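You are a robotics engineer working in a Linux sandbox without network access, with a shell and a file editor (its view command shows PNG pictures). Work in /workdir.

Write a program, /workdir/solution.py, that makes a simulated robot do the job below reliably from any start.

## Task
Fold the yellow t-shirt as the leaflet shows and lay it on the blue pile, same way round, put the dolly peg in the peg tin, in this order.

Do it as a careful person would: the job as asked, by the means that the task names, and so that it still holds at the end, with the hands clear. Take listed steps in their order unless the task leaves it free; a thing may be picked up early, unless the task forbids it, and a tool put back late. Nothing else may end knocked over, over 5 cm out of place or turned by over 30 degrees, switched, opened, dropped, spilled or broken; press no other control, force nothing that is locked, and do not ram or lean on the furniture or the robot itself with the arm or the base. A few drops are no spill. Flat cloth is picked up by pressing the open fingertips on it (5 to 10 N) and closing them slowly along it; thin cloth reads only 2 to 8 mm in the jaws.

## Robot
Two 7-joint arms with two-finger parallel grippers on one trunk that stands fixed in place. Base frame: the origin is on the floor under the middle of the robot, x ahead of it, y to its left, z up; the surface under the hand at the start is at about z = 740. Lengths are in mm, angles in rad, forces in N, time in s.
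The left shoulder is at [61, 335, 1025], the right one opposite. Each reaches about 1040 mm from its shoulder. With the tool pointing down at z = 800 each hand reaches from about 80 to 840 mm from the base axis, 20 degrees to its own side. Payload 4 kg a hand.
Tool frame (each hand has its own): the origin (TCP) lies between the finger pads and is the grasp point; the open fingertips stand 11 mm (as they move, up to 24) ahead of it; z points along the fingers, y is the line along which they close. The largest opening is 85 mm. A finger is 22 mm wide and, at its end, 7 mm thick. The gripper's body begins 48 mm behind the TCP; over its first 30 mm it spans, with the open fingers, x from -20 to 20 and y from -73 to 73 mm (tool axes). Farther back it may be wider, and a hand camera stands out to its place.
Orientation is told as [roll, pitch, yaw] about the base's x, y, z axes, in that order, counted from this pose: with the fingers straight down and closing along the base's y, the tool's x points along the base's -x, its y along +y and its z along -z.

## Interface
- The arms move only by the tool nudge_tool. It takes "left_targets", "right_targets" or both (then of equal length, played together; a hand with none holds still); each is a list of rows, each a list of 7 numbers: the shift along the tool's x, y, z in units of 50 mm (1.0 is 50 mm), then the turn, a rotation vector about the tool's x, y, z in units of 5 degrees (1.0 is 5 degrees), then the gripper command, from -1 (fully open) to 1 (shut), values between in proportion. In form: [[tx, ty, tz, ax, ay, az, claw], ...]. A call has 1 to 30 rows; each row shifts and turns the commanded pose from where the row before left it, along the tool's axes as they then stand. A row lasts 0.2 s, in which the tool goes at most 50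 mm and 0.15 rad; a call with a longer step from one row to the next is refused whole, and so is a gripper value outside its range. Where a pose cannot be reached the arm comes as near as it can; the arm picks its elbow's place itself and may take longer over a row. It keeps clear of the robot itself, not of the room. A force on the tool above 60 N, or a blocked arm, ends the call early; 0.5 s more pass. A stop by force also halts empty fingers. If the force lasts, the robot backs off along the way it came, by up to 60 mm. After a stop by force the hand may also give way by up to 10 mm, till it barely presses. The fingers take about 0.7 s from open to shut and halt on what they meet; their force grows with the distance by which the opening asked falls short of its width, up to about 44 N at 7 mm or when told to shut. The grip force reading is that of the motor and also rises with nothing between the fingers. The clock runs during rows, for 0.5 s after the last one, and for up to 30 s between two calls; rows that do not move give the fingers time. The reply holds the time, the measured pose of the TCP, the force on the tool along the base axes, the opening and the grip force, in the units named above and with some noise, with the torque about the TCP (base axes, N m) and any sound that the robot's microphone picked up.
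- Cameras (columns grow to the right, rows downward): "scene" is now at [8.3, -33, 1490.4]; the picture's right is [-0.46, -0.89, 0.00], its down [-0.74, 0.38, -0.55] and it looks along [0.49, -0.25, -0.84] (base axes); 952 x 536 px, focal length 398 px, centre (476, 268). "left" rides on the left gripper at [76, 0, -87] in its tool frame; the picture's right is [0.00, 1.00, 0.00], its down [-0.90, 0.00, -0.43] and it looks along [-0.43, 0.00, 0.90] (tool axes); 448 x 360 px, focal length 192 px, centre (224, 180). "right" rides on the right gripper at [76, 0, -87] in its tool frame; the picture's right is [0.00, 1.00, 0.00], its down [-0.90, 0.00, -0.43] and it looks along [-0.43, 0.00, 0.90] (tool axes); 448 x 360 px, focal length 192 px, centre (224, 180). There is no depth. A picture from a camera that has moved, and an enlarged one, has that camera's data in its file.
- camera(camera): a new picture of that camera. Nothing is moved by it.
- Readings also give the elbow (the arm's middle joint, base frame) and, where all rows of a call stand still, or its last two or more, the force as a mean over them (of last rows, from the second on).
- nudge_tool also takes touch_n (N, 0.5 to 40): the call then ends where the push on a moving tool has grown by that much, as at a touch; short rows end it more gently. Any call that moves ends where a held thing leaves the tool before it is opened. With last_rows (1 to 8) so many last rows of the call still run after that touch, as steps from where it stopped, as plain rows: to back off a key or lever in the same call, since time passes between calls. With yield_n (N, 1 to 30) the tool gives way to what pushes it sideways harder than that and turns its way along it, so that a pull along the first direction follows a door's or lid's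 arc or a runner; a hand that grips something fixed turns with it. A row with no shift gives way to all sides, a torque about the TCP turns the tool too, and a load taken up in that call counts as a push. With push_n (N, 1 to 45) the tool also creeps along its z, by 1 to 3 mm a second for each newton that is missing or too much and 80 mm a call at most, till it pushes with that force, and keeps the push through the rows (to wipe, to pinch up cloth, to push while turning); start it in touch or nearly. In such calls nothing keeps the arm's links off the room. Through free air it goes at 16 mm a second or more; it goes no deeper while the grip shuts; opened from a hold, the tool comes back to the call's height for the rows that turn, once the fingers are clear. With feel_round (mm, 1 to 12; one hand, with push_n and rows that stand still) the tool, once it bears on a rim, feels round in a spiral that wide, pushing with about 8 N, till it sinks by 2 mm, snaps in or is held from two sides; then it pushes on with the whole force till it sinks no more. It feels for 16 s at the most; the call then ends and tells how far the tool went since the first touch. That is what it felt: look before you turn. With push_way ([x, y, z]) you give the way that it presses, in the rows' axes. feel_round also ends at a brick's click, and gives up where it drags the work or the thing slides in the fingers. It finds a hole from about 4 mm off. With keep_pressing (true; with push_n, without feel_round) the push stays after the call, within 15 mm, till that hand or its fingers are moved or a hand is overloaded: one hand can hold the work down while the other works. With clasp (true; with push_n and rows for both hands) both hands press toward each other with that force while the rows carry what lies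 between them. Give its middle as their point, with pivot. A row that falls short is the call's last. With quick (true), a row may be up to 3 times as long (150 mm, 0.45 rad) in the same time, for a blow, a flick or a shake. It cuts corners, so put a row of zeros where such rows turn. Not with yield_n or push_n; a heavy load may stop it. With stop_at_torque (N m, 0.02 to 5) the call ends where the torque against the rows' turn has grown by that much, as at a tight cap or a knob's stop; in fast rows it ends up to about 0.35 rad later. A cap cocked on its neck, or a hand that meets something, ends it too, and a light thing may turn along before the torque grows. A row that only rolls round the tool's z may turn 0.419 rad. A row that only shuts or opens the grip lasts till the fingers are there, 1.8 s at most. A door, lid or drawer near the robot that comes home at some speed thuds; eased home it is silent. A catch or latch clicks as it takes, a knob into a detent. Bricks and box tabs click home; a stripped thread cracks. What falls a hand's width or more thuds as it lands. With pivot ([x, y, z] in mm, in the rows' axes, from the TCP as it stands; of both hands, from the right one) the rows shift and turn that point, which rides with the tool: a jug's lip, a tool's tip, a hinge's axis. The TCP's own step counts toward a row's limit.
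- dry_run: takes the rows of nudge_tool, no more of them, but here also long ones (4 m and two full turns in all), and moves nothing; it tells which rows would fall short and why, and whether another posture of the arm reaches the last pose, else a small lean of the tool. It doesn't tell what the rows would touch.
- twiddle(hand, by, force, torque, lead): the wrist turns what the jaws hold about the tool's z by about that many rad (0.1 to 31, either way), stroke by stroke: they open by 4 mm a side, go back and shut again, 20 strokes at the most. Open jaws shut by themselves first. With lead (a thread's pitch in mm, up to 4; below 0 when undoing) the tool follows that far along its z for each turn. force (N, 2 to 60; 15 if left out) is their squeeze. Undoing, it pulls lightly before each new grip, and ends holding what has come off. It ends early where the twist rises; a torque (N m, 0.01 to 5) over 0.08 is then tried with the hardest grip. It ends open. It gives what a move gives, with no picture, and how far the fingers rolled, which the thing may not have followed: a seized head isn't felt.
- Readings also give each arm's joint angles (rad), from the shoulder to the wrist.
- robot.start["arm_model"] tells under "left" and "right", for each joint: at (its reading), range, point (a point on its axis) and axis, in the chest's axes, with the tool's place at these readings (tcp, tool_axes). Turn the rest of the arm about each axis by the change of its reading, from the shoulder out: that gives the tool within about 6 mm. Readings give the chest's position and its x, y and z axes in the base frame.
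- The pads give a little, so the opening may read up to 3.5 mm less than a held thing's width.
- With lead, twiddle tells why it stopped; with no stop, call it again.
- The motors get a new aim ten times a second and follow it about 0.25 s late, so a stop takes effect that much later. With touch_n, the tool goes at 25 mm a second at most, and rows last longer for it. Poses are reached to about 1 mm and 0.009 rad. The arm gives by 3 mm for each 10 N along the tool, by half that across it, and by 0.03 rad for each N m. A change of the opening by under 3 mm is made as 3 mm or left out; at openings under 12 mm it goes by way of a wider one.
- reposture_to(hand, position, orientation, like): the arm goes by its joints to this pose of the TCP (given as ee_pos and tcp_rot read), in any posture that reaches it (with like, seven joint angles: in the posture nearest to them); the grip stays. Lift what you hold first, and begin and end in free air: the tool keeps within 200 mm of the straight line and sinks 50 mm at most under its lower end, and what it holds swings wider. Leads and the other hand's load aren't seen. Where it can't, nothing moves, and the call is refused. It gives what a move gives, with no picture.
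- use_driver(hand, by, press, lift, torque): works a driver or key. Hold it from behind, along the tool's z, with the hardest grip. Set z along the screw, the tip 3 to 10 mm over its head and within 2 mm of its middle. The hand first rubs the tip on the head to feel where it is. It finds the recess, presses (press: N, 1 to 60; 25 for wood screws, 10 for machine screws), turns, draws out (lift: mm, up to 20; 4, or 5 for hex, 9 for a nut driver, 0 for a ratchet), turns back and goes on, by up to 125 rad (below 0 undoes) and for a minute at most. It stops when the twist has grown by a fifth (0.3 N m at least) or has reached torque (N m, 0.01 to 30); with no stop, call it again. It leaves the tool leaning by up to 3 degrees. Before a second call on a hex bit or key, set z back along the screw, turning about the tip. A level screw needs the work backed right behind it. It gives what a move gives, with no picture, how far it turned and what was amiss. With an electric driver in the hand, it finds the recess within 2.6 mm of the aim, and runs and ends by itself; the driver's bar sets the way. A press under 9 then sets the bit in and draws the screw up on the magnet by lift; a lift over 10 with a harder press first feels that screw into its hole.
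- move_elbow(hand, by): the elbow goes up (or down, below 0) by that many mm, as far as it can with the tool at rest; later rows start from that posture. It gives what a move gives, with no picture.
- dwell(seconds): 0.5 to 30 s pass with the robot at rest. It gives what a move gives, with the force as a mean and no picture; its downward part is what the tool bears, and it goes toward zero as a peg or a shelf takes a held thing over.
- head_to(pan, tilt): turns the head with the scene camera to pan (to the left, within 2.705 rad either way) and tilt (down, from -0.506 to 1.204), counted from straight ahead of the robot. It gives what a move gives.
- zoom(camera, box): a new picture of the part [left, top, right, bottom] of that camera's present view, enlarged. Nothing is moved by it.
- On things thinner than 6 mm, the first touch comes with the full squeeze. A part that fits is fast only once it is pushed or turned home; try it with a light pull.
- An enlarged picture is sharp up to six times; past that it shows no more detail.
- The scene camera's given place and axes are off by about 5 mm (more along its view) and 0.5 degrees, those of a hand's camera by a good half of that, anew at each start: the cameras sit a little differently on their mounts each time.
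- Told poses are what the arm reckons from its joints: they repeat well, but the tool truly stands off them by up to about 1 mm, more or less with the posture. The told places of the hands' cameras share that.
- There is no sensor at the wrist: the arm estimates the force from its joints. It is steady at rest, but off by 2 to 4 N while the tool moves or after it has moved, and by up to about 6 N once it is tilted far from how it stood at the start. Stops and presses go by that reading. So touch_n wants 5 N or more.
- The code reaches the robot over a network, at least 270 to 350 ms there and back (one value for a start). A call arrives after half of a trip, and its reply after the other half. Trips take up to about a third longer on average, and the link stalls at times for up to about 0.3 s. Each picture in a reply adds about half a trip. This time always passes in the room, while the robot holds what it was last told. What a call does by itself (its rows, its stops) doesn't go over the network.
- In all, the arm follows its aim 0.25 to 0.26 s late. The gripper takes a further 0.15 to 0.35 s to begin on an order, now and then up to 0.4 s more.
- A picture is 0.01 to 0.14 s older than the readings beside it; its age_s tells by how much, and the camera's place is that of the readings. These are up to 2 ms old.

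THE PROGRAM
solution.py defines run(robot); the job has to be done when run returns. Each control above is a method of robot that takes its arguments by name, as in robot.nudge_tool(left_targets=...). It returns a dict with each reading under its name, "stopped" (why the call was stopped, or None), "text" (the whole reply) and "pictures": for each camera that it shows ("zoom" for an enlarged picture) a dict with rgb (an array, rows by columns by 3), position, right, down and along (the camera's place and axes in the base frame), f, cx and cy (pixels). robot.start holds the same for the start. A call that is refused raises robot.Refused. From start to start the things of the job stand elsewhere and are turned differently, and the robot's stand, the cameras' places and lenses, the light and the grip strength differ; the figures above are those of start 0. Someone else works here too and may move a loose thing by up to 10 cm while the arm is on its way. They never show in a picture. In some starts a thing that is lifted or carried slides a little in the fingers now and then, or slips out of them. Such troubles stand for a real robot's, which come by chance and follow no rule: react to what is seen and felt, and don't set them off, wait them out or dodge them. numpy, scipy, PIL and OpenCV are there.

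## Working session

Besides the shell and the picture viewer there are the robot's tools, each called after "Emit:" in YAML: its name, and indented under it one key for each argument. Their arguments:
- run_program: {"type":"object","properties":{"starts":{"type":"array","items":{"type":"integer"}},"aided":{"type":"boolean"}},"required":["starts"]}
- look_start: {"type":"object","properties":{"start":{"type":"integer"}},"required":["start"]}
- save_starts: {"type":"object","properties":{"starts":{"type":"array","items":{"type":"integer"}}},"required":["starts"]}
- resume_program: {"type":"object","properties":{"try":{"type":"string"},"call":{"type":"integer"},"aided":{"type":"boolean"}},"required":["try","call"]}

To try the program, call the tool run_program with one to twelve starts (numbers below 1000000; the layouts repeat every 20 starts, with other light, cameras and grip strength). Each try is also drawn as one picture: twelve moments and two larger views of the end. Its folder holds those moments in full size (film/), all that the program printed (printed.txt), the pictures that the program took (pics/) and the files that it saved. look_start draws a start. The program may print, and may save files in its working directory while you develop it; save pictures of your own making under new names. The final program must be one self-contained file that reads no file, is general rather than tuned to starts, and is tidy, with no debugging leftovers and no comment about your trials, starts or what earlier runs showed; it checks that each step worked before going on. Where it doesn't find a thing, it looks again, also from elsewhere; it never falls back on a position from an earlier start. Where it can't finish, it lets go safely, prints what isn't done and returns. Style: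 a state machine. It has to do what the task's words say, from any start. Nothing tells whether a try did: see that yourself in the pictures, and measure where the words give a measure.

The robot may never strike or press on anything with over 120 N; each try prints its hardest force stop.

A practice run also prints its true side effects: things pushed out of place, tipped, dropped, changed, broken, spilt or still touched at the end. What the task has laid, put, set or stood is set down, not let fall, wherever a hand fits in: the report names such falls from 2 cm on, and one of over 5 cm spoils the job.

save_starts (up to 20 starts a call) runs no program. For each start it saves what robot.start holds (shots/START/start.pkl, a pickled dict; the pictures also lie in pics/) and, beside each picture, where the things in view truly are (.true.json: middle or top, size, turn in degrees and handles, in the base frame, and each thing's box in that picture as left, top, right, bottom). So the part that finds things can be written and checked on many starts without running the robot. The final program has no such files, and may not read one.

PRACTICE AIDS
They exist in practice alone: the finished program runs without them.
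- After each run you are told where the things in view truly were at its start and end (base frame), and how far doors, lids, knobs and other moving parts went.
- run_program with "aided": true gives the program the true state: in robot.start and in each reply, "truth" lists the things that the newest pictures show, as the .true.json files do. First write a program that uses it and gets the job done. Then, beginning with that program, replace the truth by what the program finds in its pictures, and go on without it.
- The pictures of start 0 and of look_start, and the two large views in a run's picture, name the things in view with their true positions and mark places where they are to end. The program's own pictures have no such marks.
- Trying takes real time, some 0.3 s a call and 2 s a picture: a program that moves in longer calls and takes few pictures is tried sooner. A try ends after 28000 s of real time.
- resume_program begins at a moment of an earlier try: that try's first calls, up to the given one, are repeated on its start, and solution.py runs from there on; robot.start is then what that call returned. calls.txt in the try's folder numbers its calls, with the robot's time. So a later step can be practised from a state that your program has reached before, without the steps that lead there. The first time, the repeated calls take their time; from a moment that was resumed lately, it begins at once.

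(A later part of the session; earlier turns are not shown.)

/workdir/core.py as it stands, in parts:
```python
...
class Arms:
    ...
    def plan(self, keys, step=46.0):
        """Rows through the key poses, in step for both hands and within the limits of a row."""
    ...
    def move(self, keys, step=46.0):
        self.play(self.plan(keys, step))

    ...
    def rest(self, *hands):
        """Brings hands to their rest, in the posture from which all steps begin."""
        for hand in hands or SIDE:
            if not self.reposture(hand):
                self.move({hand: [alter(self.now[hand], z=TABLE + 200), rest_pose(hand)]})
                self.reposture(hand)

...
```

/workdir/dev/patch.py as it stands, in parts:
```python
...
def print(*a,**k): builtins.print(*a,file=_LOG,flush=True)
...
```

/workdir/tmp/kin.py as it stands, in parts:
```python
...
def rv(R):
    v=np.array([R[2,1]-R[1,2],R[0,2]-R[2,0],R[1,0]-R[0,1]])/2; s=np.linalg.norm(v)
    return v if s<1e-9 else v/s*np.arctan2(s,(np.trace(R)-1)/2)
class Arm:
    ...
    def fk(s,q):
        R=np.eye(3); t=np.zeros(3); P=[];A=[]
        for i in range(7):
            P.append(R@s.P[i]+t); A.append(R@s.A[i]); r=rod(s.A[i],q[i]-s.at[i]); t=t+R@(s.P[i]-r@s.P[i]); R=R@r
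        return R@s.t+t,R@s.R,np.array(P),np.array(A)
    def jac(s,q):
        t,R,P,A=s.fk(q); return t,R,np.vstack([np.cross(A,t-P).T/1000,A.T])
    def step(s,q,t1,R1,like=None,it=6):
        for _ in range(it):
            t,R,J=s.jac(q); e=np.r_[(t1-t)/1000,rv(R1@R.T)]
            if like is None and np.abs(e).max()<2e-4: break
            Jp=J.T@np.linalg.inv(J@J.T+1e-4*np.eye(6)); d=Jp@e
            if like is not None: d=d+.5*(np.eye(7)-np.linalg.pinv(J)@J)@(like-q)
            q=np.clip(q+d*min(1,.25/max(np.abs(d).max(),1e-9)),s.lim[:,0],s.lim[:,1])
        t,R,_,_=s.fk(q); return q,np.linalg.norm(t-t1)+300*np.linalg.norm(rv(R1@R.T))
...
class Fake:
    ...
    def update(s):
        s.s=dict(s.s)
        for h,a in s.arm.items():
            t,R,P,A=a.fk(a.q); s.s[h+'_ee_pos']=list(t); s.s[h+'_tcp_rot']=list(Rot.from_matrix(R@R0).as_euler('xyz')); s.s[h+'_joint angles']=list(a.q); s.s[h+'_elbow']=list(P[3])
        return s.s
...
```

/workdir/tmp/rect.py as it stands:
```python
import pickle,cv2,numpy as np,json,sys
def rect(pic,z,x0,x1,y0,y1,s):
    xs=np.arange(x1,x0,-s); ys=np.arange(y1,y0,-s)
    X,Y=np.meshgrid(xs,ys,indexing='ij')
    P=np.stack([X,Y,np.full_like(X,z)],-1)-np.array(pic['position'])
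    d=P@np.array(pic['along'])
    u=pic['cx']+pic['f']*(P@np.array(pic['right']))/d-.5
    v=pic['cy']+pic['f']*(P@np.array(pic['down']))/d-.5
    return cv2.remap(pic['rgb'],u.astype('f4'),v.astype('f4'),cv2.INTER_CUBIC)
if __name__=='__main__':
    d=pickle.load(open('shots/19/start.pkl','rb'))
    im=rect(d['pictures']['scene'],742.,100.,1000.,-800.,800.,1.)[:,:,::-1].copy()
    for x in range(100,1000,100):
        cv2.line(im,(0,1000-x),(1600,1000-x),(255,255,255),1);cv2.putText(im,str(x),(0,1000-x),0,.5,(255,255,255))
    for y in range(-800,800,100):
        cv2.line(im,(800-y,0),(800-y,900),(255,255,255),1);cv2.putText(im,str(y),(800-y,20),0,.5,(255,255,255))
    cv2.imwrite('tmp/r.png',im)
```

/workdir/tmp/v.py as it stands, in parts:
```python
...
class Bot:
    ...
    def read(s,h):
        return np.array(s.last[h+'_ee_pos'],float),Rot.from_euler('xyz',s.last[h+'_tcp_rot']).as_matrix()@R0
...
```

```bash
cd /workdir && python3 - <<'E'
import re,numpy as np
for s in (40,42,43,44,45,46,49,51,52,53,54,55):
    L=open(f'runs/013_start{s}/log.txt').read().split('\n')
    for name,k in (('fold_right',1),('fold_left',2)):
        o=[]
        for i,l in enumerate(L):
            if l.startswith(('pinch<fold_side<'+name,'carry<fold_side<'+name)):
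                a=re.findall(r'\[([^\]]*)\]',L[i+k]); p=np.array(a[0].split(),float)
                o.append('(%4.0f %4.0f y%4.0f l%3.0f %3.0f) j%s'%(p[0],p[1],p[3],p[4],p[5],' '.join('%5.2f'%x for x in eval(a[3]))))
        if name=='fold_left' or s in(40,42,46,53): print(s,name[5],o[0],'->',o[-1] if s!=46 else o[1])
E
cat tmp/mime.py; wc -l tmp/kin.py; sed -n 1,80p tmp/kin.py
```

```text
40 r ( 401 -227 y 124 l-14  21) j 1.13  0.88  0.17  1.60 -0.39  0.24  0.28 -> ( 397    6 y 238 l-33  20) j 0.61  0.86 -0.43  2.44 -0.59 -0.92 -1.24
40 l ( 399  204 y-120 l-12 -22) j 1.04  0.84  0.08  1.70 -0.44  0.18  0.46 -> ( 395  -28 y-242 l-33 -16) j 0.64  0.79 -0.41  2.45 -0.72 -0.85 -1.22
42 r ( 311 -188 y 125 l-14  21) j 1.29  0.78  0.19  1.89 -0.66  0.07  0.44 -> ( 317   35 y 232 l-25  11) j 0.88  0.68 -0.29  2.46 -0.96 -0.58 -1.03
42 l ( 327  238 y-124 l-14 -21) j 1.31  0.85  0.22  1.70 -0.37  0.18  0.13 -> ( 307   18 y-246 l-37 -16) j 1.36  0.79 -0.02  2.46 -0.87 -0.78 -1.68
43 l ( 428  226 y-120 l-13 -22) j 1.02  0.89  0.09  1.56 -0.36  0.26  0.39 -> ( 415    2 y-246 l-37 -16) j 0.79  0.81 -0.27  2.37 -0.72 -0.83 -1.36
44 l ( 337  225 y-124 l-14 -21) j 1.26  0.83  0.19  1.73 -0.40  0.16  0.19 -> ( 318    2 y-246 l-36 -14) j 1.27  0.77 -0.06  2.46 -0.90 -0.75 -1.58
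45 l ( 401  214 y-131 l-16 -19) j 1.19  0.87  0.22  1.64 -0.34  0.22  0.09 -> ( 393   -4 y-233 l-30 -22) j 0.56  0.83 -0.43  2.45 -0.52 -0.85 -1.18
46 r ( 341 -115 y 119 l-12  22) j 0.82  0.74 -0.22  2.06 -0.90 -0.14  1.02 -> ( 342  114 y 240 l-20   2) j 0.49  0.66 -0.52  2.44 -1.30 -0.57 -0.60
46 l ( 356  314 y-128 l-15 -20) j 1.31  0.97  0.22  1.37 -0.15  0.39 -0.17 -> ( 335  137 y-220 l-31 -17) j 0.56  1.66 -1.78  2.02  2.17  2.05 -3.06
49 l ( 348  176 y-129 l-16 -20) j 1.22  0.78  0.18  1.87 -0.56  0.08  0.34 -> ( 344    6 y-234 l-30 -18) j 0.79  0.78 -0.42  2.45 -0.78 -0.82 -1.18
51 l ( 401  200 y-117 l-11 -22) j 0.99  0.84  0.03  1.70 -0.44  0.18  0.54 -> ( 406  -31 y-240 l-33 -17) j 0.50  0.83 -0.52  2.44 -0.71 -0.91 -1.12
52 l ( 321  242 y-124 l-14 -21) j 1.32  0.84  0.22  1.71 -0.34  0.18  0.10 -> ( 303   19 y-246 l-36 -17) j 1.40  0.79  0.02  2.47 -0.83 -0.76 -1.74
53 r ( 315 -140 y 121 l-13  22) j 1.02  0.73 -0.09  2.03 -0.86 -0.11  0.84 -> ( 317   89 y 238 l-23   2) j 0.71  0.68 -0.48  2.45 -1.32 -0.65 -0.73
53 l ( 324  288 y-122 l-13 -21) j 1.32  0.91  0.20  1.52 -0.22  0.29 -0.03 -> ( 310   64 y-245 l-36 -17) j 1.51  0.79  0.18  2.34 -0.86 -0.59 -1.66
54 l ( 410  222 y-120 l-12 -22) j 1.05  0.87  0.10  1.60 -0.39  0.25  0.40 -> ( 400   -2 y-245 l-36 -17) j 0.78  0.82 -0.32  2.41 -0.72 -0.88 -1.35
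55 l ( 338  269 y-121 l-13 -22) j 1.30  0.89  0.22  1.58 -0.36  0.26  0.17 -> ( 328   43 y-244 l-36 -17) j 1.30  0.78 -0.01  2.38 -0.85 -0.71 -1.58
# kinematic dry run of the whole job on ideal shapes
import sys,os,runpy,json,numpy as np
sys.path.insert(0,'/workdir/tmp'); os.environ['OMP_NUM_THREADS']='1'
from kin import Fake
from multiprocessing import Pool
os.chdir('/workdir/tmp')
def dense(P):
    P=np.array(P,float); return np.concatenate([np.linspace(a,c,int(np.linalg.norm(a-c))+1,endpoint=False) for a,c in zip(P,np.roll(P,-1,0))])
H=[(0,163),(258,163),(247,203),(340,255),(406,140),(443,55),(432,0)]; H=np.array(H+[(u,-v) for u,v in H[-2::-1]],float)
def one(k):
    G=runpy.run_path('/workdir/solution.py')['run'].__globals__; out=[]; G['print']=lambda *a,**kw:out.append(' '.join(map(str,a))) if str(a[0]).startswith(('Could','Not','While','NOREP','Trace','   TEXT','PLAN')) else None
    G.update(eval(sys.argv[1]) if len(sys.argv)>1 else {})
    f=Fake(k); T=f.start['truth']; unit=G['unit']; Box=G['Box']; job=G['Job'](f); E=job.eyes
    g=lambda n:[t for t in T if t['name']==n and 'centre' in t]
    sh=g('yellow t-shirt')[0]; o=np.mean(sh['own_corners'][:2],0)[:2]; a=G['bearing'](np.array(sh['neck'][:2])-o)
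    up=dense([o+u*unit(a)+v*unit(a+90) for u,v in H]); pl=max(g('folded blue t-shirt'),key=lambda t:t['centre'][2]); c=np.array(pl['centre'][:2]); pa=pl['yaw']+90
    pile=G['Bundle'](dense([c+u*unit(pa)+v*unit(pa+90) for u,v in((-115,-87),(85,-87),(103,-55),(92,0),(103,55),(85,87),(-115,87))]),180)
    W=dict(peg=Box(np.array(g('dolly peg')[0]['centre'][:2]),g('dolly peg')[0]['yaw'],92,16),stage=0); tin=Box(np.array(g('peg tin')[0]['centre'][:2]),90,137,75)
    def search(name,find,first=None):
        if name=='free place': return find(None)
        return {'shirt':up,'pile':pile,'folded shirt':pile,'peg':W['peg'],'tin':tin}[name]
    E.search=search; E.look=lambda *a:None; E.check_unmoved=lambda *a:None
    G.update(find_free_spot=lambda v,w,b=None:w+(0,20),find_pile=lambda v:pile,find_tin=lambda v:tin,find_peg=lambda v:W['peg'],shows_print=lambda *a:W['stage']==0,find_shirt_on_pile=lambda v:pile)
    def meas(v): job.shirt=G['Garment'](up,180)
    job.measure_spread_shirt=meas; job.holds_peg=lambda:True
    rel=job.arms.release
    def release(keys): W['stage']+=1; rel(keys)
    job.arms.release=release
    sp=job.set_peg_down
    def setp(floor): W['peg']=Box(job.arms.now[job.peg_hand][:2],90,92,16); sp(floor)
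    job.set_peg_down=setp
    pl0=job.plan_laying
    def plan(*a):
        r=pl0(*a); out.append('pitch %d,%d roll %d/%d'%(r[0][1][2],r[0][-1][2],*r[1].values())); return r
    job.plan_laying=plan
    def las(kind,z,centre=None):
        P=np.c_[443-H[:,0],H[:,1]]; s=W['stage']
        if s>=2: P[:,1]=np.maximum(P[:,1],-91)
        if s>=3: P[:,1]=np.minimum(P[:,1],91)
        if s>=4: P[:,0]=np.minimum(P[:,0],224)
        return kind(dense(P+job.place),0)
    job.look_at_shirt=las
    job.run()
    tight=sorted((v[0],t) for t,v in f.gaps.items())[:2]
    return '%2d t%d %s %s j6 %.1f/%.1f jmax %.2f %s'%(k,f.s['time'],''.join(s.name[0]+s.name[-1].lower() for s,n in job.visits.items() if 'PEG' in s.name for _ in range(n)),tight,*f.j6.values(),f.j7,[x[-260:] for x in out[:3]])
if __name__=='__main__':
    with Pool(os.cpu_count()) as p:
        for s in p.map(one,range(20),1): print(s.replace("'",''))
81 tmp/kin.py
# kinematic stand-in for the robot (development only)
import pickle,json,sys,runpy,numpy as np,os,copy
from scipy.spatial.transform import Rotation as Rot
R0=np.diag([-1.,1.,-1.]); CH=np.array([0,0,1025.])
def rod(a,t):
    K=np.array([[0,-a[2],a[1]],[a[2],0,-a[0]],[-a[1],a[0],0]]); return np.eye(3)+np.sin(t)*K+(1-np.cos(t))*K@K
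def rv(R):
    v=np.array([R[2,1]-R[1,2],R[0,2]-R[2,0],R[1,0]-R[0,1]])/2; s=np.linalg.norm(v)
    return v if s<1e-9 else v/s*np.arctan2(s,(np.trace(R)-1)/2)
class Arm:
    def __init__(s,m):
        s.at=np.array(m['at']); s.lim=np.array(m['range']); s.P=np.array(m['point'])+CH; s.A=np.array(m['axis']); s.A/=np.linalg.norm(s.A,axis=1)[:,None]
        s.t=np.array(m['tcp'])+CH; u,_,v=np.linalg.svd(np.array(m['tool_axes']).T); s.R=u@v; s.q=s.at.copy()
    def fk(s,q):
        R=np.eye(3); t=np.zeros(3); P=[];A=[]
        for i in range(7):
            P.append(R@s.P[i]+t); A.append(R@s.A[i]); r=rod(s.A[i],q[i]-s.at[i]); t=t+R@(s.P[i]-r@s.P[i]); R=R@r
        return R@s.t+t,R@s.R,np.array(P),np.array(A)
    def jac(s,q):
        t,R,P,A=s.fk(q); return t,R,np.vstack([np.cross(A,t-P).T/1000,A.T])
    def step(s,q,t1,R1,like=None,it=6):
        for _ in range(it):
            t,R,J=s.jac(q); e=np.r_[(t1-t)/1000,rv(R1@R.T)]
            if like is None and np.abs(e).max()<2e-4: break
            Jp=J.T@np.linalg.inv(J@J.T+1e-4*np.eye(6)); d=Jp@e
            if like is not None: d=d+.5*(np.eye(7)-np.linalg.pinv(J)@J)@(like-q)
            q=np.clip(q+d*min(1,.25/max(np.abs(d).max(),1e-9)),s.lim[:,0],s.lim[:,1])
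        t,R,_,_=s.fk(q); return q,np.linalg.norm(t-t1)+300*np.linalg.norm(rv(R1@R.T))
    def caps(s):
        t,R,P,A=s.fk(s.q); z=R[:,2]; cam=t+R@[70,0,-95]
        return [(P[0],P[1],55),(P[1],P[3],50),(P[3],P[5],46),(P[5],t-130*z,46),(t-70*z+R[:,1]*45,t-70*z-R[:,1]*45,22),(t-130*z,t+20*z,18),(cam-R[:,1]*25,cam+R[:,1]*25,18)]
def segd(a,b,c,d):
    p=a+(b-a)*np.linspace(0,1,14)[:,None]; u=d-c; k=np.clip((p-c)@u/(u@u),0,1); return np.linalg.norm(p-c-k[:,None]*u,axis=1).min()
class Fake:
    class Refused(Exception): pass
    def __init__(s,k):
        s.start=pickle.load(open(f'/workdir/shots/{k}/start.pkl','rb'))
        s.start['truth']=json.load(open(f'/workdir/shots/{k}/pics/000_scene.true.json'))['things']
        s.s=copy.deepcopy(s.start); s.s['text']=''; s.arm={h:Arm(s.start['arm_model'][h]) for h in('left','right')}; s.reset()
    def reset(s): s.gaps={}; s.tag=''; s.gap=(999,); s.low=999; s.j6={'left':9,'right':9}; s.j2=9; s.j7=0; s.j4=0
    def update(s):
        s.s=dict(s.s)
        for h,a in s.arm.items():
            t,R,P,A=a.fk(a.q); s.s[h+'_ee_pos']=list(t); s.s[h+'_tcp_rot']=list(Rot.from_matrix(R@R0).as_euler('xyz')); s.s[h+'_joint angles']=list(a.q); s.s[h+'_elbow']=list(P[3])
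        return s.s
    def watch(s):
        L,Rr=s.arm['left'].caps(),s.arm['right'].caps()
        g=min((round(segd(a[0],a[1],b[0],b[1])-a[2]-b[2]),i,j) for i,a in enumerate(L) for j,b in enumerate(Rr)); s.gap=min(s.gap,g+(s.tag,)); s.gaps[s.tag]=min(s.gaps.get(s.tag,(999,)),g)
        if s.tag=='home': s.low=min(s.low,*[a.fk(a.q)[0][2] for a in s.arm.values()])
        for h,a in s.arm.items(): s.j6[h]=min(s.j6[h],a.q[5]); s.j2=min(s.j2,a.q[1]); s.j7=max(s.j7,abs(a.q[6]),abs(a.q[0]),abs(a.q[2]),abs(a.q[4])); s.j4=max(s.j4,a.q[3])
        return g
    def nudge_tool(s,left_targets=None,right_targets=None,**kw):
        T={h:r for h,r in(('left',left_targets),('right',right_targets)) if r}; cur={h:s.arm[h].fk(s.arm[h].q)[:2] for h in T}; s.s=dict(s.s,text='')
        n=len(left_targets or right_targets); assert n<=30
        for i in range(n):
            for h in T:
                r=np.array(T[h][i]); p,R=cur[h]
                if not(np.linalg.norm(r[:3])<=1.0001 and (np.linalg.norm(r[3:6])*np.radians(5)<=.15 or np.abs(r[:5]).max()<1e-6)): raise s.Refused('step %s'%r)
                cur[h]=p+R@r[:3]*50,R@Rot.from_rotvec(r[3:6]*5,degrees=True).as_matrix()
                s.arm[h].q,e=s.arm[h].step(s.arm[h].q,*cur[h],it=10); s.s[h+'_width']=max(4,(1-r[6])*42.5)
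                if e>6: s.s['text']='%s short %.0f row %d q %s'%(h,e,i,np.round(s.arm[h].q,1)); return s.update()
            s.watch()
        s.s['time']+=n*.2+.9
        return s.update()
    def reposture_to(s,hand,position,orientation,like):
        a=s.arm[hand]; q,e=a.step(np.array(like,float),np.array(position),Rot.from_euler('xyz',orientation).as_matrix()@R0,np.array(like,float),60)
        if e>3: raise s.Refused('reposture')
        q0=a.q; s.tag='home'
        for f in np.linspace(0,1,10): a.q=q0+(q-q0)*f; s.watch()
        s.s['time']+=4; s.s['text']=''; return s.update()
    def zoom(s,camera,box):
        import cv2,glob
        fs=sorted(glob.glob('/workdir/runs/009_start19/pics/*zoom.png')); s.nz=s.__dict__.get('nz',-1)+1; f=fs[min(s.nz,len(fs)-1)]
        p=json.load(open(f[:-4]+'.json')); p['rgb']=cv2.imread(f)[:,:,::-1].copy()
        return dict(s.s,pictures={'zoom':p})
    def __getattr__(s,n): return lambda **k:s.s
if __name__=='__main__':
    os.chdir('/workdir/tmp')
    for k in sys.argv[1:]:
        if os.path.exists('log.txt'): os.remove('log.txt')
```

```bash
cd /workdir && cat > tmp/sing.py <<'E'
import sys,re,numpy as np,runpy
sys.path.insert(0,'/workdir/tmp')
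from kin import *
G=runpy.run_path('/workdir/core.py')
np.set_printoptions(precision=2,suppress=True,linewidth=150)
for s in (40,42,43,44,46,49,52,53,55):
    L=open(f'runs/013_start{s}/log.txt').read().split('\n'); o=[]
    for i,l in enumerate(L):
        if l.startswith(('pinch<fold_side<fold_left','carry<fold_side<fold_left')):
            a=re.findall(r'\[([^\]]*)\]',L[i+2]); o.append((np.array(a[0].split(),float),np.array(eval(a[3]))))
    p,q=o[0]; e,qe=o[-1] if s!=46 else o[1]
    f=Fake(s%20); A=G['Arms'](f); f.arm['right'].q=q; f.update(); A.reading=f.s; A.now['right']=p
    if s==46: e=G['pose']((356,110),756,-245,(-34,-21))
    path=A.plan({'right':G['arc'](p,e,16)})['right']; tr=[]
    for r in path:
        f.arm['right'].q,err=f.arm['right'].step(f.arm['right'].q,G['tcp'](r),G['axes'](r),it=10); tr.append(f.arm['right'].q)
    tr=np.array(tr); k=np.argmin(abs(tr[:,5])); print(s,'real',qe,'fake',tr[-1],'j5 range %.2f %.2f'%(tr[:,4].min(),tr[:,4].max()),k,len(tr))
E
python3 tmp/sing.py; grep -n -B1 -A3 "TEXT" runs/013_start46/log.txt | cut -c1-330 | head -12
```

```text
40 real [ 0.64  0.79 -0.41  2.45 -0.72 -0.85 -1.22] fake [ 0.63  0.8  -0.42  2.45 -0.72 -0.87 -1.22] j5 range -0.95 -0.50 9 16
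42 real [ 1.36  0.79 -0.02  2.46 -0.87 -0.78 -1.68] fake [ 1.38  0.78  0.01  2.46 -0.87 -0.75 -1.69] j5 range -0.94 -0.43 9 16
43 real [ 0.79  0.81 -0.27  2.37 -0.72 -0.83 -1.36] fake [ 0.79  0.8  -0.27  2.36 -0.73 -0.82 -1.35] j5 range -0.89 -0.39 18 32
44 real [ 1.27  0.77 -0.06  2.46 -0.9  -0.75 -1.58] fake [ 1.31  0.76 -0.01  2.46 -0.86 -0.73 -1.62] j5 range -0.95 -0.46 9 16
46 real [ 0.56  1.66 -1.78  2.02  2.17  2.05 -3.06] fake [ 1.29  0.79  0.08  2.2  -0.77 -0.55 -1.58] j5 range -0.77 -0.19 10 16
49 real [ 0.79  0.78 -0.42  2.45 -0.78 -0.82 -1.18] fake [ 0.8   0.76 -0.38  2.45 -0.76 -0.79 -1.2 ] j5 range -1.01 -0.62 7 16
52 real [ 1.4   0.79  0.02  2.47 -0.83 -0.76 -1.74] fake [ 1.4   0.78  0.02  2.46 -0.85 -0.75 -1.71] j5 range -0.92 -0.40 9 16
53 real [ 1.51  0.79  0.18  2.34 -0.86 -0.59 -1.66] fake [ 1.52  0.78  0.19  2.33 -0.88 -0.57 -1.65] j5 range -0.88 -0.27 10 16
55 real [ 1.3   0.78 -0.01  2.38 -0.85 -0.71 -1.58] fake [ 1.3   0.78  0.    2.38 -0.84 -0.71 -1.59] j5 range -0.92 -0.39 20 32
34-    r [ 400.  -499.9  880.3  -90.3   -0.1    0.1   85. ] tip[ 400.1 -500.2  880.3] F[-0.2, 1.6, -0.7] w85.3 g0.1 j[-0.57, 0.35, -0.14, 1.94, 0.07, 0.85, 1.96]
35:   TEXT touch_down<set_peg_down<shift_peg stopped in row 6 (left hand): the force on the tool changed by as much as was asked; the commanded pose now lies on the row's line, as far along as the tool got ["stopped in row 6 (left hand): the force on the tool changed by as much as was asked; the commanded pose now lies on the ro
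36-touch_down<set_peg_down<shift_peg t=27.8 real=44 
37-    l [589.4 407.2 745.1  89.9  -0.1   0.3   0. ] tip[589.4 407.2 745.1] F[0.2, 1.0, 0.8] w16.0 g26.6 j[-0.22, 0.86, -0.12, 1.52, 0.13, 0.78, 1.62] 
38-    r [ 400.  -499.9  880.3  -90.3   -0.1    0.1   85. ] tip[ 400.  -500.2  880.2] F[-0.4, 1.4, -0.5] w85.3 g0.0 j[-0.57, 0.35, -0.14, 1.94, 0.07, 0.85, 1.96]
--
124-    r [ 355.8  313.5  747.6 -127.5  -15.2  -19.8    0. ] tip[360.1 317.6 746.3] F[-2.2, 1.3, 7.3] w2.7 g26.8 j[1.31, 0.97, 0.22, 1.37, -0.15, 0.39, -0.17]
125:   TEXT carry<fold_side<fold_left a hand fell short ['right hand out of reach, approached as far as the arm can: row 13 (row 13: joint 6, 7 at its end (1 is at the shoulder); short by 8.0 mm and 0.052 rad)']
126-carry<fold_side<fold_left t=137.9 real=631 
127-    l [664.6 144.  765.1  -6.6 -11.2 -31.5   0. ] tip[664.6 144.  765.1] F[-0.6, -1.5, -0.8] w2.3 g27.0 j[0.52, 1.14, -0.16, 0.97, 0.74, 1.3, 2.36] 
128-    r [ 334.7  136.8  798.6 -220.   -31.4  -16.7    0. ] tip[334.7 136.8 798.6] F[-1.7, 2.1, 0.3] w2.7 g26.7 j[0.56, 1.66, -1.78, 2.02, 2.17, 2.05, -3.06]
129-Could not fold its left side in: a hand fell short
```

```bash
cd /workdir && cat > tmp/sing.py <<'E'
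import sys,re,numpy as np,runpy
sys.path.insert(0,'/workdir/tmp')
from kin import *
G=runpy.run_path('/workdir/core.py')
np.set_printoptions(precision=2,suppress=True,linewidth=150)
def follow(arm,q,path,sub=1,lam=1e-4):
    tr=[]; t0,R_=arm.fk(q)[:2]
    for r in path:
        t1,R1=G['tcp'](r),G['axes'](r); w=Rot.from_matrix(R_.T@R1).as_rotvec()
        for k in range(1,sub+1):
            tt,RR=t0+(t1-t0)*k/sub,R_@Rot.from_rotvec(w*k/sub).as_matrix()
            for _ in range(8):
                t,R,J=arm.jac(q); e=np.r_[(tt-t)/1000,rv(RR@R.T)]
                if np.abs(e).max()<1e-4: break
                q=np.clip(q+J.T@np.linalg.solve(J@J.T+lam*np.eye(6),e),arm.lim[:,0],arm.lim[:,1])
        t0,R_=t1,R1; tr.append(q)
    return np.array(tr)
if __name__=='__main__':
  for s in (43,53,55,46):
    L=open(f'runs/013_start{s}/log.txt').read().split('\n'); o=[]
    for i,l in enumerate(L):
        if l.startswith(('pinch<fold_side<fold_left','carry<fold_side<fold_left')):
            a=re.findall(r'\[([^\]]*)\]',L[i+2]); o.append((np.array(a[0].split(),float),np.array(eval(a[3]))))
    p,q=o[0]; e,qe=o[-1] if s!=46 else o[1]
    f=Fake(s%20); A=G['Arms'](f); f.arm['right'].q=q; f.update(); A.reading=f.s; A.now['right']=p
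    if s==46: e=G['pose']((333,120),756,-241,(-35,-16))
    path=A.plan({'right':G['arc'](p,e,16)})['right']
    for sub in (1,4):
        tr=follow(f.arm['right'],q,path,sub); print(s,sub,'j5',tr[:16,4],'\n     j6',tr[:16,5],tr[-1])
E
python3 tmp/sing.py
```

```text
43 1 j5 [-0.39 -0.41 -0.44 -0.46 -0.48 -0.5  -0.52 -0.54 -0.56 -0.58 -0.61 -0.63 -0.65 -0.68 -0.71 -0.74] 
     j6 [0.28 0.29 0.3  0.3  0.3  0.31 0.3  0.3  0.29 0.28 0.27 0.25 0.23 0.21 0.18 0.15] [ 0.79  0.8  -0.27  2.36 -0.73 -0.82 -1.35]
43 4 j5 [-0.39 -0.41 -0.43 -0.46 -0.48 -0.5  -0.52 -0.54 -0.56 -0.58 -0.61 -0.63 -0.65 -0.68 -0.71 -0.74] 
     j6 [0.28 0.29 0.3  0.3  0.3  0.31 0.3  0.3  0.29 0.28 0.27 0.25 0.23 0.21 0.18 0.15] [ 0.81  0.8  -0.25  2.36 -0.73 -0.81 -1.37]
53 1 j5 [-0.27 -0.31 -0.35 -0.39 -0.42 -0.46 -0.5  -0.55 -0.61 -0.67 -0.75 -0.81 -0.86 -0.87 -0.87 -0.88] 
     j6 [ 0.31  0.33  0.34  0.34  0.33  0.3   0.27  0.23  0.17  0.1   0.01 -0.1  -0.23 -0.36 -0.47 -0.57] [ 1.52  0.78  0.19  2.33 -0.88 -0.57 -1.65]
53 4 j5 [-0.27 -0.31 -0.35 -0.39 -0.42 -0.46 -0.51 -0.55 -0.61 -0.68 -0.75 -0.81 -0.85 -0.85 -0.85 -0.87] 
     j6 [ 0.31  0.33  0.34  0.34  0.33  0.3   0.27  0.23  0.17  0.1   0.01 -0.1  -0.23 -0.35 -0.46 -0.56] [ 1.54  0.78  0.21  2.33 -0.87 -0.56 -1.67]
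55 1 j5 [-0.39 -0.41 -0.43 -0.46 -0.48 -0.49 -0.51 -0.53 -0.55 -0.57 -0.59 -0.61 -0.63 -0.65 -0.68 -0.71] 
     j6 [0.27 0.29 0.3  0.31 0.31 0.31 0.31 0.31 0.31 0.3  0.29 0.28 0.26 0.24 0.22 0.19] [ 1.3   0.78  0.    2.38 -0.84 -0.71 -1.59]
55 4 j5 [-0.39 -0.41 -0.43 -0.45 -0.47 -0.49 -0.51 -0.53 -0.55 -0.57 -0.59 -0.61 -0.63 -0.65 -0.68 -0.71] 
     j6 [0.27 0.29 0.3  0.31 0.31 0.31 0.31 0.31 0.31 0.3  0.29 0.28 0.26 0.24 0.22 0.19] [ 1.32  0.77  0.02  2.38 -0.83 -0.7  -1.6 ]
46 1 j5 [-0.19 -0.23 -0.26 -0.29 -0.33 -0.36 -0.4  -0.44 -0.49 -0.54 -0.6  -0.67 -0.74 -0.81 -0.87 -0.92] 
     j6 [ 0.41  0.42  0.43  0.42  0.4   0.38  0.35  0.31  0.26  0.21  0.15  0.08 -0.   -0.09 -0.17 -0.25] [ 1.68  0.83  0.47  2.13 -0.92 -0.25 -1.53]
46 4 j5 [-0.19 -0.23 -0.26 -0.29 -0.33 -0.36 -0.4  -0.44 -0.49 -0.55 -0.61 -0.68 -0.75 -0.81 -0.87 -0.92] 
     j6 [ 0.41  0.42  0.43  0.42  0.4   0.38  0.35  0.31  0.26  0.21  0.15  0.08 -0.   -0.09 -0.17 -0.25] [ 1.68  0.83  0.48  2.13 -0.92 -0.25 -1.54]
```

```bash
cd /workdir && cat > tmp/sing2.py <<'E'
import sys; sys.path.insert(0,'/workdir/tmp')
from sing import *
from multiprocessing import Pool
unit=G['unit']
def case(a):
    x,y,so,rule=a
    f=Fake(0); A=G['Arms'](f); A.rest('right'); hand='right'
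    edge=np.array([x-8.,y+6]); p=G['pinch_pose'](hand,edge,so,-150,G['SIDE_PINCH'],lean=25)
    A.move({hand:[G['alter'](p,(0,-200),z=830),G['alter'](p,z=785),p]})
    e_=unit(so); way=e_*[1,-1]; lean=eval(rule,dict(way=way,x=p[0],np=np,p=p))
    e=G['pose'](p[:2]-(0,222),756,p[3]-2*(so-90),lean)
    path=A.plan({hand:G['arc'](p,e,16)})[hand]; e=path[-1]
    q=G['alter'](e,4*way,up=7); A.now[hand]=e; path+=A.plan({hand:[q,G['alter'](q,25*way,up=14),G['alter'](q,35*way,up=100),G['alter'](q,35*way+(0,-80),z=880)]})[hand]
    arm=f.arm[hand]; tr=follow(arm,arm.q,path); el=np.array([arm.fk(q)[2][3] for q in tr])
    return '%3.0f/%.1f/%2.0f'%(np.hypot(el[:,0],el[:,1]).min(),abs(tr[:,[4,6]]).max(),e[4:6]@way)
with Pool() as P:
  for rule in sys.argv[1:]:
    print(rule)
    for x in (300,340,400,440):
        print(x,'  '.join(P.map(case,[(x,y,so,rule) for y in (190,240,290,330) for so in (143,153)])))
E
python3 tmp/sing2.py "40*way" "way*np.interp(x,[300,440],[20,36])" "way*np.interp(x,[300,440],[22,38])+(0,-6)" "way*np.interp(x,[300,440],[18,34])+(0,-10)"
```

```text
40*way
300 102/2.4/26  108/2.2/33   79/2.2/34   81/2.0/39   63/1.9/40   61/1.8/40   53/1.6/40   47/1.8/40
340 130/2.6/28  135/2.1/33  104/2.2/36  104/1.9/40   86/1.6/40   79/1.6/40   74/1.4/40   62/1.6/40
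400 173/2.4/34  176/2.0/37  146/1.3/40  143/1.5/40  127/1.2/40  117/1.3/40  114/1.2/40   97/1.4/40
440 199/0.9/40  200/1.3/40  174/1.0/40  170/1.2/40  155/1.1/40  145/1.2/40  143/1.1/40  127/1.3/40
way*np.interp(x,[300,440],[20,36])
300  92/3.0/20   76/2.7/20   83/2.6/20   89/1.6/20   77/1.3/20   50/1.5/20   73/1.5/20   29/1.7/20
340 118/2.9/25   91/2.7/25  105/2.6/25  108/2.3/25   95/1.2/25   77/1.3/25   89/1.3/25   47/1.5/25
400 166/2.3/32  169/2.1/32  144/1.4/32  143/1.6/32  129/1.7/32  121/2.0/32  120/1.2/32   63/1.2/32
440 196/1.0/36  197/1.3/36  173/1.0/36  170/1.3/36  156/1.1/36  146/1.5/36  145/1.2/36  130/1.8/36
way*np.interp(x,[300,440],[22,38])+(0,-6)
300 106/3.0/21  107/2.9/22   91/2.8/26  102/2.5/25   82/2.3/26   88/2.3/25   78/1.2/26   79/1.4/25
340 136/2.7/25  148/2.7/27  116/2.6/30  125/2.3/30  104/1.9/30  107/1.8/30   97/1.2/30   95/2.5/30
400 183/1.1/34  193/2.2/35  158/0.9/37  164/1.4/37  141/1.1/37  141/1.2/37  131/1.1/37  126/1.3/37
440 212/0.9/41  221/1.1/41  187/0.9/42  191/1.1/41  169/1.0/42  167/1.2/41  158/1.1/42  151/1.2/41
way*np.interp(x,[300,440],[18,34])+(0,-10)
300 112/2.7/20  127/3.0/20   98/2.8/24  112/2.7/23   90/1.3/24   99/2.5/23   86/1.2/24   91/1.4/23
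340 142/2.5/25  160/2.6/25  123/1.2/29  137/2.5/27  112/1.5/29  120/1.9/27  106/1.3/29  109/2.1/27
400 189/1.0/34  204/1.9/33  166/1.0/36  176/1.2/34  150/1.0/36  155/1.2/34  142/1.0/36  142/1.3/34
440 217/0.9/40  231/1.0/39  194/0.9/40  203/1.0/39  177/0.9/40  181/1.1/39  168/1.0/40  166/1.1/39
```

```bash
cd /workdir && cat tmp/ev.py; cat tmp/top.py; python3 tmp/ev.py 013 | cut -c1-250
```

```text
# events and final fit of a run
import sys,glob,re,json,numpy as np
for d in sorted(glob.glob(f'runs/{sys.argv[1]}_start*')):
    k=int(d.split('start')[1]); t=open(d+'/log.txt').read()
    pl=max([x for x in json.load(open(f'shots/{k%20}/pics/000_scene.true.json'))['things'] if x['name']=='folded blue t-shirt'],key=lambda x:x['centre'][2])
    S=re.findall(r'^SHAPE a (\S+) mid \S+ w (\S+) len (\S+) area \S+ \| L (\S+) (\S+) R (\S+) (\S+)',t,re.M); s='%d'%k
    st=[x for x in S if float(x[1])<240 and float(x[2])>330]; bu=[x for x in S if float(x[2])<330]
    if S: s+=' flat %s,%s'%S[0][1:3]
    if st: s+=' strip L%s,%s R%s,%s'%st[-1][3:]
    if bu: s+=' bun %sx%s'%bu[-1][1:3]
    m=re.findall(r"TRUTH (\{'name': 'yellow.*)",t)
    if m:
        T=eval(m[-1]); c=np.array(pl['centre'][:2]); a=np.radians(pl['yaw']+90); R=np.array([[np.cos(a),-np.sin(a)],[np.sin(a),np.cos(a)]])
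        C=(np.array(T['corners'])[:,:2]-c)@R; C=C[np.argsort(np.arctan2(C[:,1],C[:,0]))]; n=(np.array(T['neck'][:2])-c)@R
        s+=' | '+' '.join('%d,%d'%tuple(x) for x in C)+' neck %d,%d top %d'%(*n,T['top_z'])
    print(s,*re.findall(r'^VARIANT (\{.+\})',t,re.M))
    ev=[l[:170] for l in t.split('\n') if l.startswith(('Could','Not ','While','NOREP','SEARCH','The pile')) or 'Error' in l]
    seen=[]
    for e in ev:
        if e not in seen: seen.append(e); print('      ',ev.count(e),'x',e)
# usage: top.py run cols scale starts...   rectified zooms, one row per start
import sys,cv2,numpy as np,json,glob
sys.path.insert(0,'/workdir/tmp')
def load(f):
    p=json.load(open(f[:-4]+'.json')); p['rgb']=cv2.imread(f); return p
from rect import rect
if __name__=='__main__':
    run,cols,s=sys.argv[1],int(sys.argv[2]),float(sys.argv[3]); ims=[]
    sel=None
    args=sys.argv[4:]
    if args and args[0].startswith('i='): sel=[int(x) for x in args[0][2:].split(',')]; args=args[1:]
    ds=[f'runs/{run}_start{k}' for k in args] or sorted(glob.glob(f'runs/{run}_start*'))
    for d in ds:
        fs=sorted(glob.glob(d+'/pics/*zoom.png'))
        if sel: fs=[fs[i] for i in sel if -len(fs)<=i<len(fs)]
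        for f in fs:
            p=load(f); full=rect(p,745.,100.,900.,-800.,500.,4.)
            hsv=cv2.cvtColor(full,cv2.COLOR_BGR2HSV); m=(hsv[...,0]>18)&(hsv[...,0]<35)&(hsv[...,1]>130)&(hsv[...,2]>110)
            m=cv2.morphologyEx(m.astype('u1'),cv2.MORPH_OPEN,np.ones((5,5)))
            i,j=np.nonzero(m)
            if len(i)==0: continue
            cx,cy=900-4*(i.min()+i.max())/2,500-4*(j.min()+j.max())/2
            hw=max(130,(j.max()-j.min())*2+20); hh=250 if i.max()-i.min()>80 else 150
            hw=270 if hw>200 else 190 if hw>135 else 135
            im=rect(p,745.,cx-hh,cx+hh,cy-hw,cy+hw,s)
            cv2.putText(im,d.split('start')[1]+' '+f.split('/')[-1][:3],(3,14),0,.5,(255,255,255),1); ims.append(im)
    rows=[];cur=[]
    for im in ims:
        if sum(x.shape[1] for x in cur)+im.shape[1]>cols: rows.append(cur);cur=[]
        cur.append(im)
    rows.append(cur)
    rows=[np.hstack([np.pad(x,((0,max(y.shape[0] for y in r)-x.shape[0]+2),(0,2),(0,0))) for x in r]) for r in rows]
    W=max(r.shape[1] for r in rows)
    cv2.imwrite('tmp/a.png',np.vstack([np.pad(r,((0,0),(0,W-r.shape[1]),(0,0))) for r in rows]))
40 flat 328,435 strip L79,85 R97,89 bun 178x228 | -113,-75 89,-107 107,70 -101,82 neck 101,-28 top 816
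42 flat 326,439 strip L94,88 R87,86 bun 178x222 | -118,-75 86,-94 87,94 -115,82 neck 93,-5 top 817
43 flat 327,436 strip L90,91 R98,87 bun 184x230 | -100,-89 98,-102 102,93 -107,79 neck 107,-4 top 813
44 flat 326,438 strip L95,83 R91,89 bun 180x227 | -109,-81 82,-103 96,92 -106,86 neck 98,-7 top 819
45 flat 325,442 strip L100,88 R78,83 bun 176x227 | -118,-75 82,-107 98,83 -107,82 neck 99,-11 top 817
46 flat 328,442 strip L100,98 R91,59 bun 158x218 | -137,-69 301,-54 263,85 -135,63 neck 282,-4 top 807
       2 x Could not fold its left side in: a hand fell short
       3 x While letting go: a hand fell short
       5 x SEARCH with_hands_aside
       4 x SEARCH with_head_turned
       4 x SEARCH with_hand_cameras
       4 x Could not check that it lies square on the pile: the folded shirt is not to be seen
       1 x Not done: check that it lies square on the pile; find the peg; bring the peg within reach of the right hand; put the peg in the tin
49 flat 327,431 strip L92,96 R89,89 bun 186x224 | -110,-86 105,-89 99,85 -109,84 neck 109,-10 top 819
51 flat 325,439 strip L89,92 R86,83 bun 177x229 | -110,-79 95,-88 91,100 -103,83 neck 99,0 top 815
       8 x SEARCH with_hands_aside
       8 x Could not find the peg: a hand fell short
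       1 x While letting go: stopped in row 3 (left hand): the force on the tool passed its limit at 73 N (the readings are from after the stop); the commanded pose is now the measu
       3 x While letting go: stopped in row 2 (left hand): the force on the tool passed its limit at 72 N (the readings are from after the stop); the commanded pose is now the measu
       1 x While letting go: stopped in row 3 (left hand): the force on the tool passed its limit at 72 N (the readings are from after the stop); the commanded pose is now the measu
       1 x While letting go: stopped in row 2 (left hand): the force on the tool passed its limit at 71 N (the readings are from after the stop); the commanded pose is now the measu
       1 x While letting go: stopped in row 2 (left hand): the force on the tool passed its limit at 75 N (the readings are from after the stop); the commanded pose is now the measu
       1 x While letting go: stopped in row 2 (left hand): the force on the tool passed its limit at 74 N (the readings are from after the stop); the commanded pose is now the measu
       1 x Not done: find the peg; bring the peg within reach of the right hand; put the peg in the tin
52 flat 326,441 strip L96,93 R89,89 bun 182x222 | -105,-84 90,-94 94,81 -113,80 neck 93,-6 top 818
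       4 x Could not put the peg in the tin: the peg is not under the hand
       1 x Not done: put the peg in the tin
53 flat 329,438 strip L94,89 R82,81 bun 175x218 | -109,-73 89,-84 87,91 -109,82 neck 90,1 top 817
54 flat 328,437 strip L90,90 R94,87 bun 185x231 | 115,490 121,667 -77,677 -80,502 neck -81,589 top 777
       2 x SEARCH with_hands_aside
       1 x Could not turn it over onto the pile: stopped in row 6 (left hand): the force on the tool passed its limit at 78 N (the readings are from after the stop); the commanded p
       1 x While letting go: stopped in row 2 (left hand): the force on the tool passed its limit at 78 N (the readings are from after the stop); the commanded pose is now the measu
       2 x Could not turn it over onto the pile: a hand fell short
       1 x Could not turn it over onto the pile: stopped in row 6 (left hand): the force on the tool passed its limit at 79 N (the readings are from after the stop); the commanded p
       1 x While letting go: stopped in row 2 (left hand): the force on the tool passed its limit at 79 N (the readings are from after the stop); the commanded pose is now the measu
       1 x Not done: turn it over onto the pile; check that it lies square on the pile; find the peg; bring the peg within reach of the right hand; put the peg in the tin
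55 flat 327,441 strip L114,97 R64,85 bun 185x224 | -111,-77 89,-90 95,85 -107,82 neck 93,0 top 819
       1 x SEARCH with_hands_aside
       1 x SEARCH with_head_turned
```

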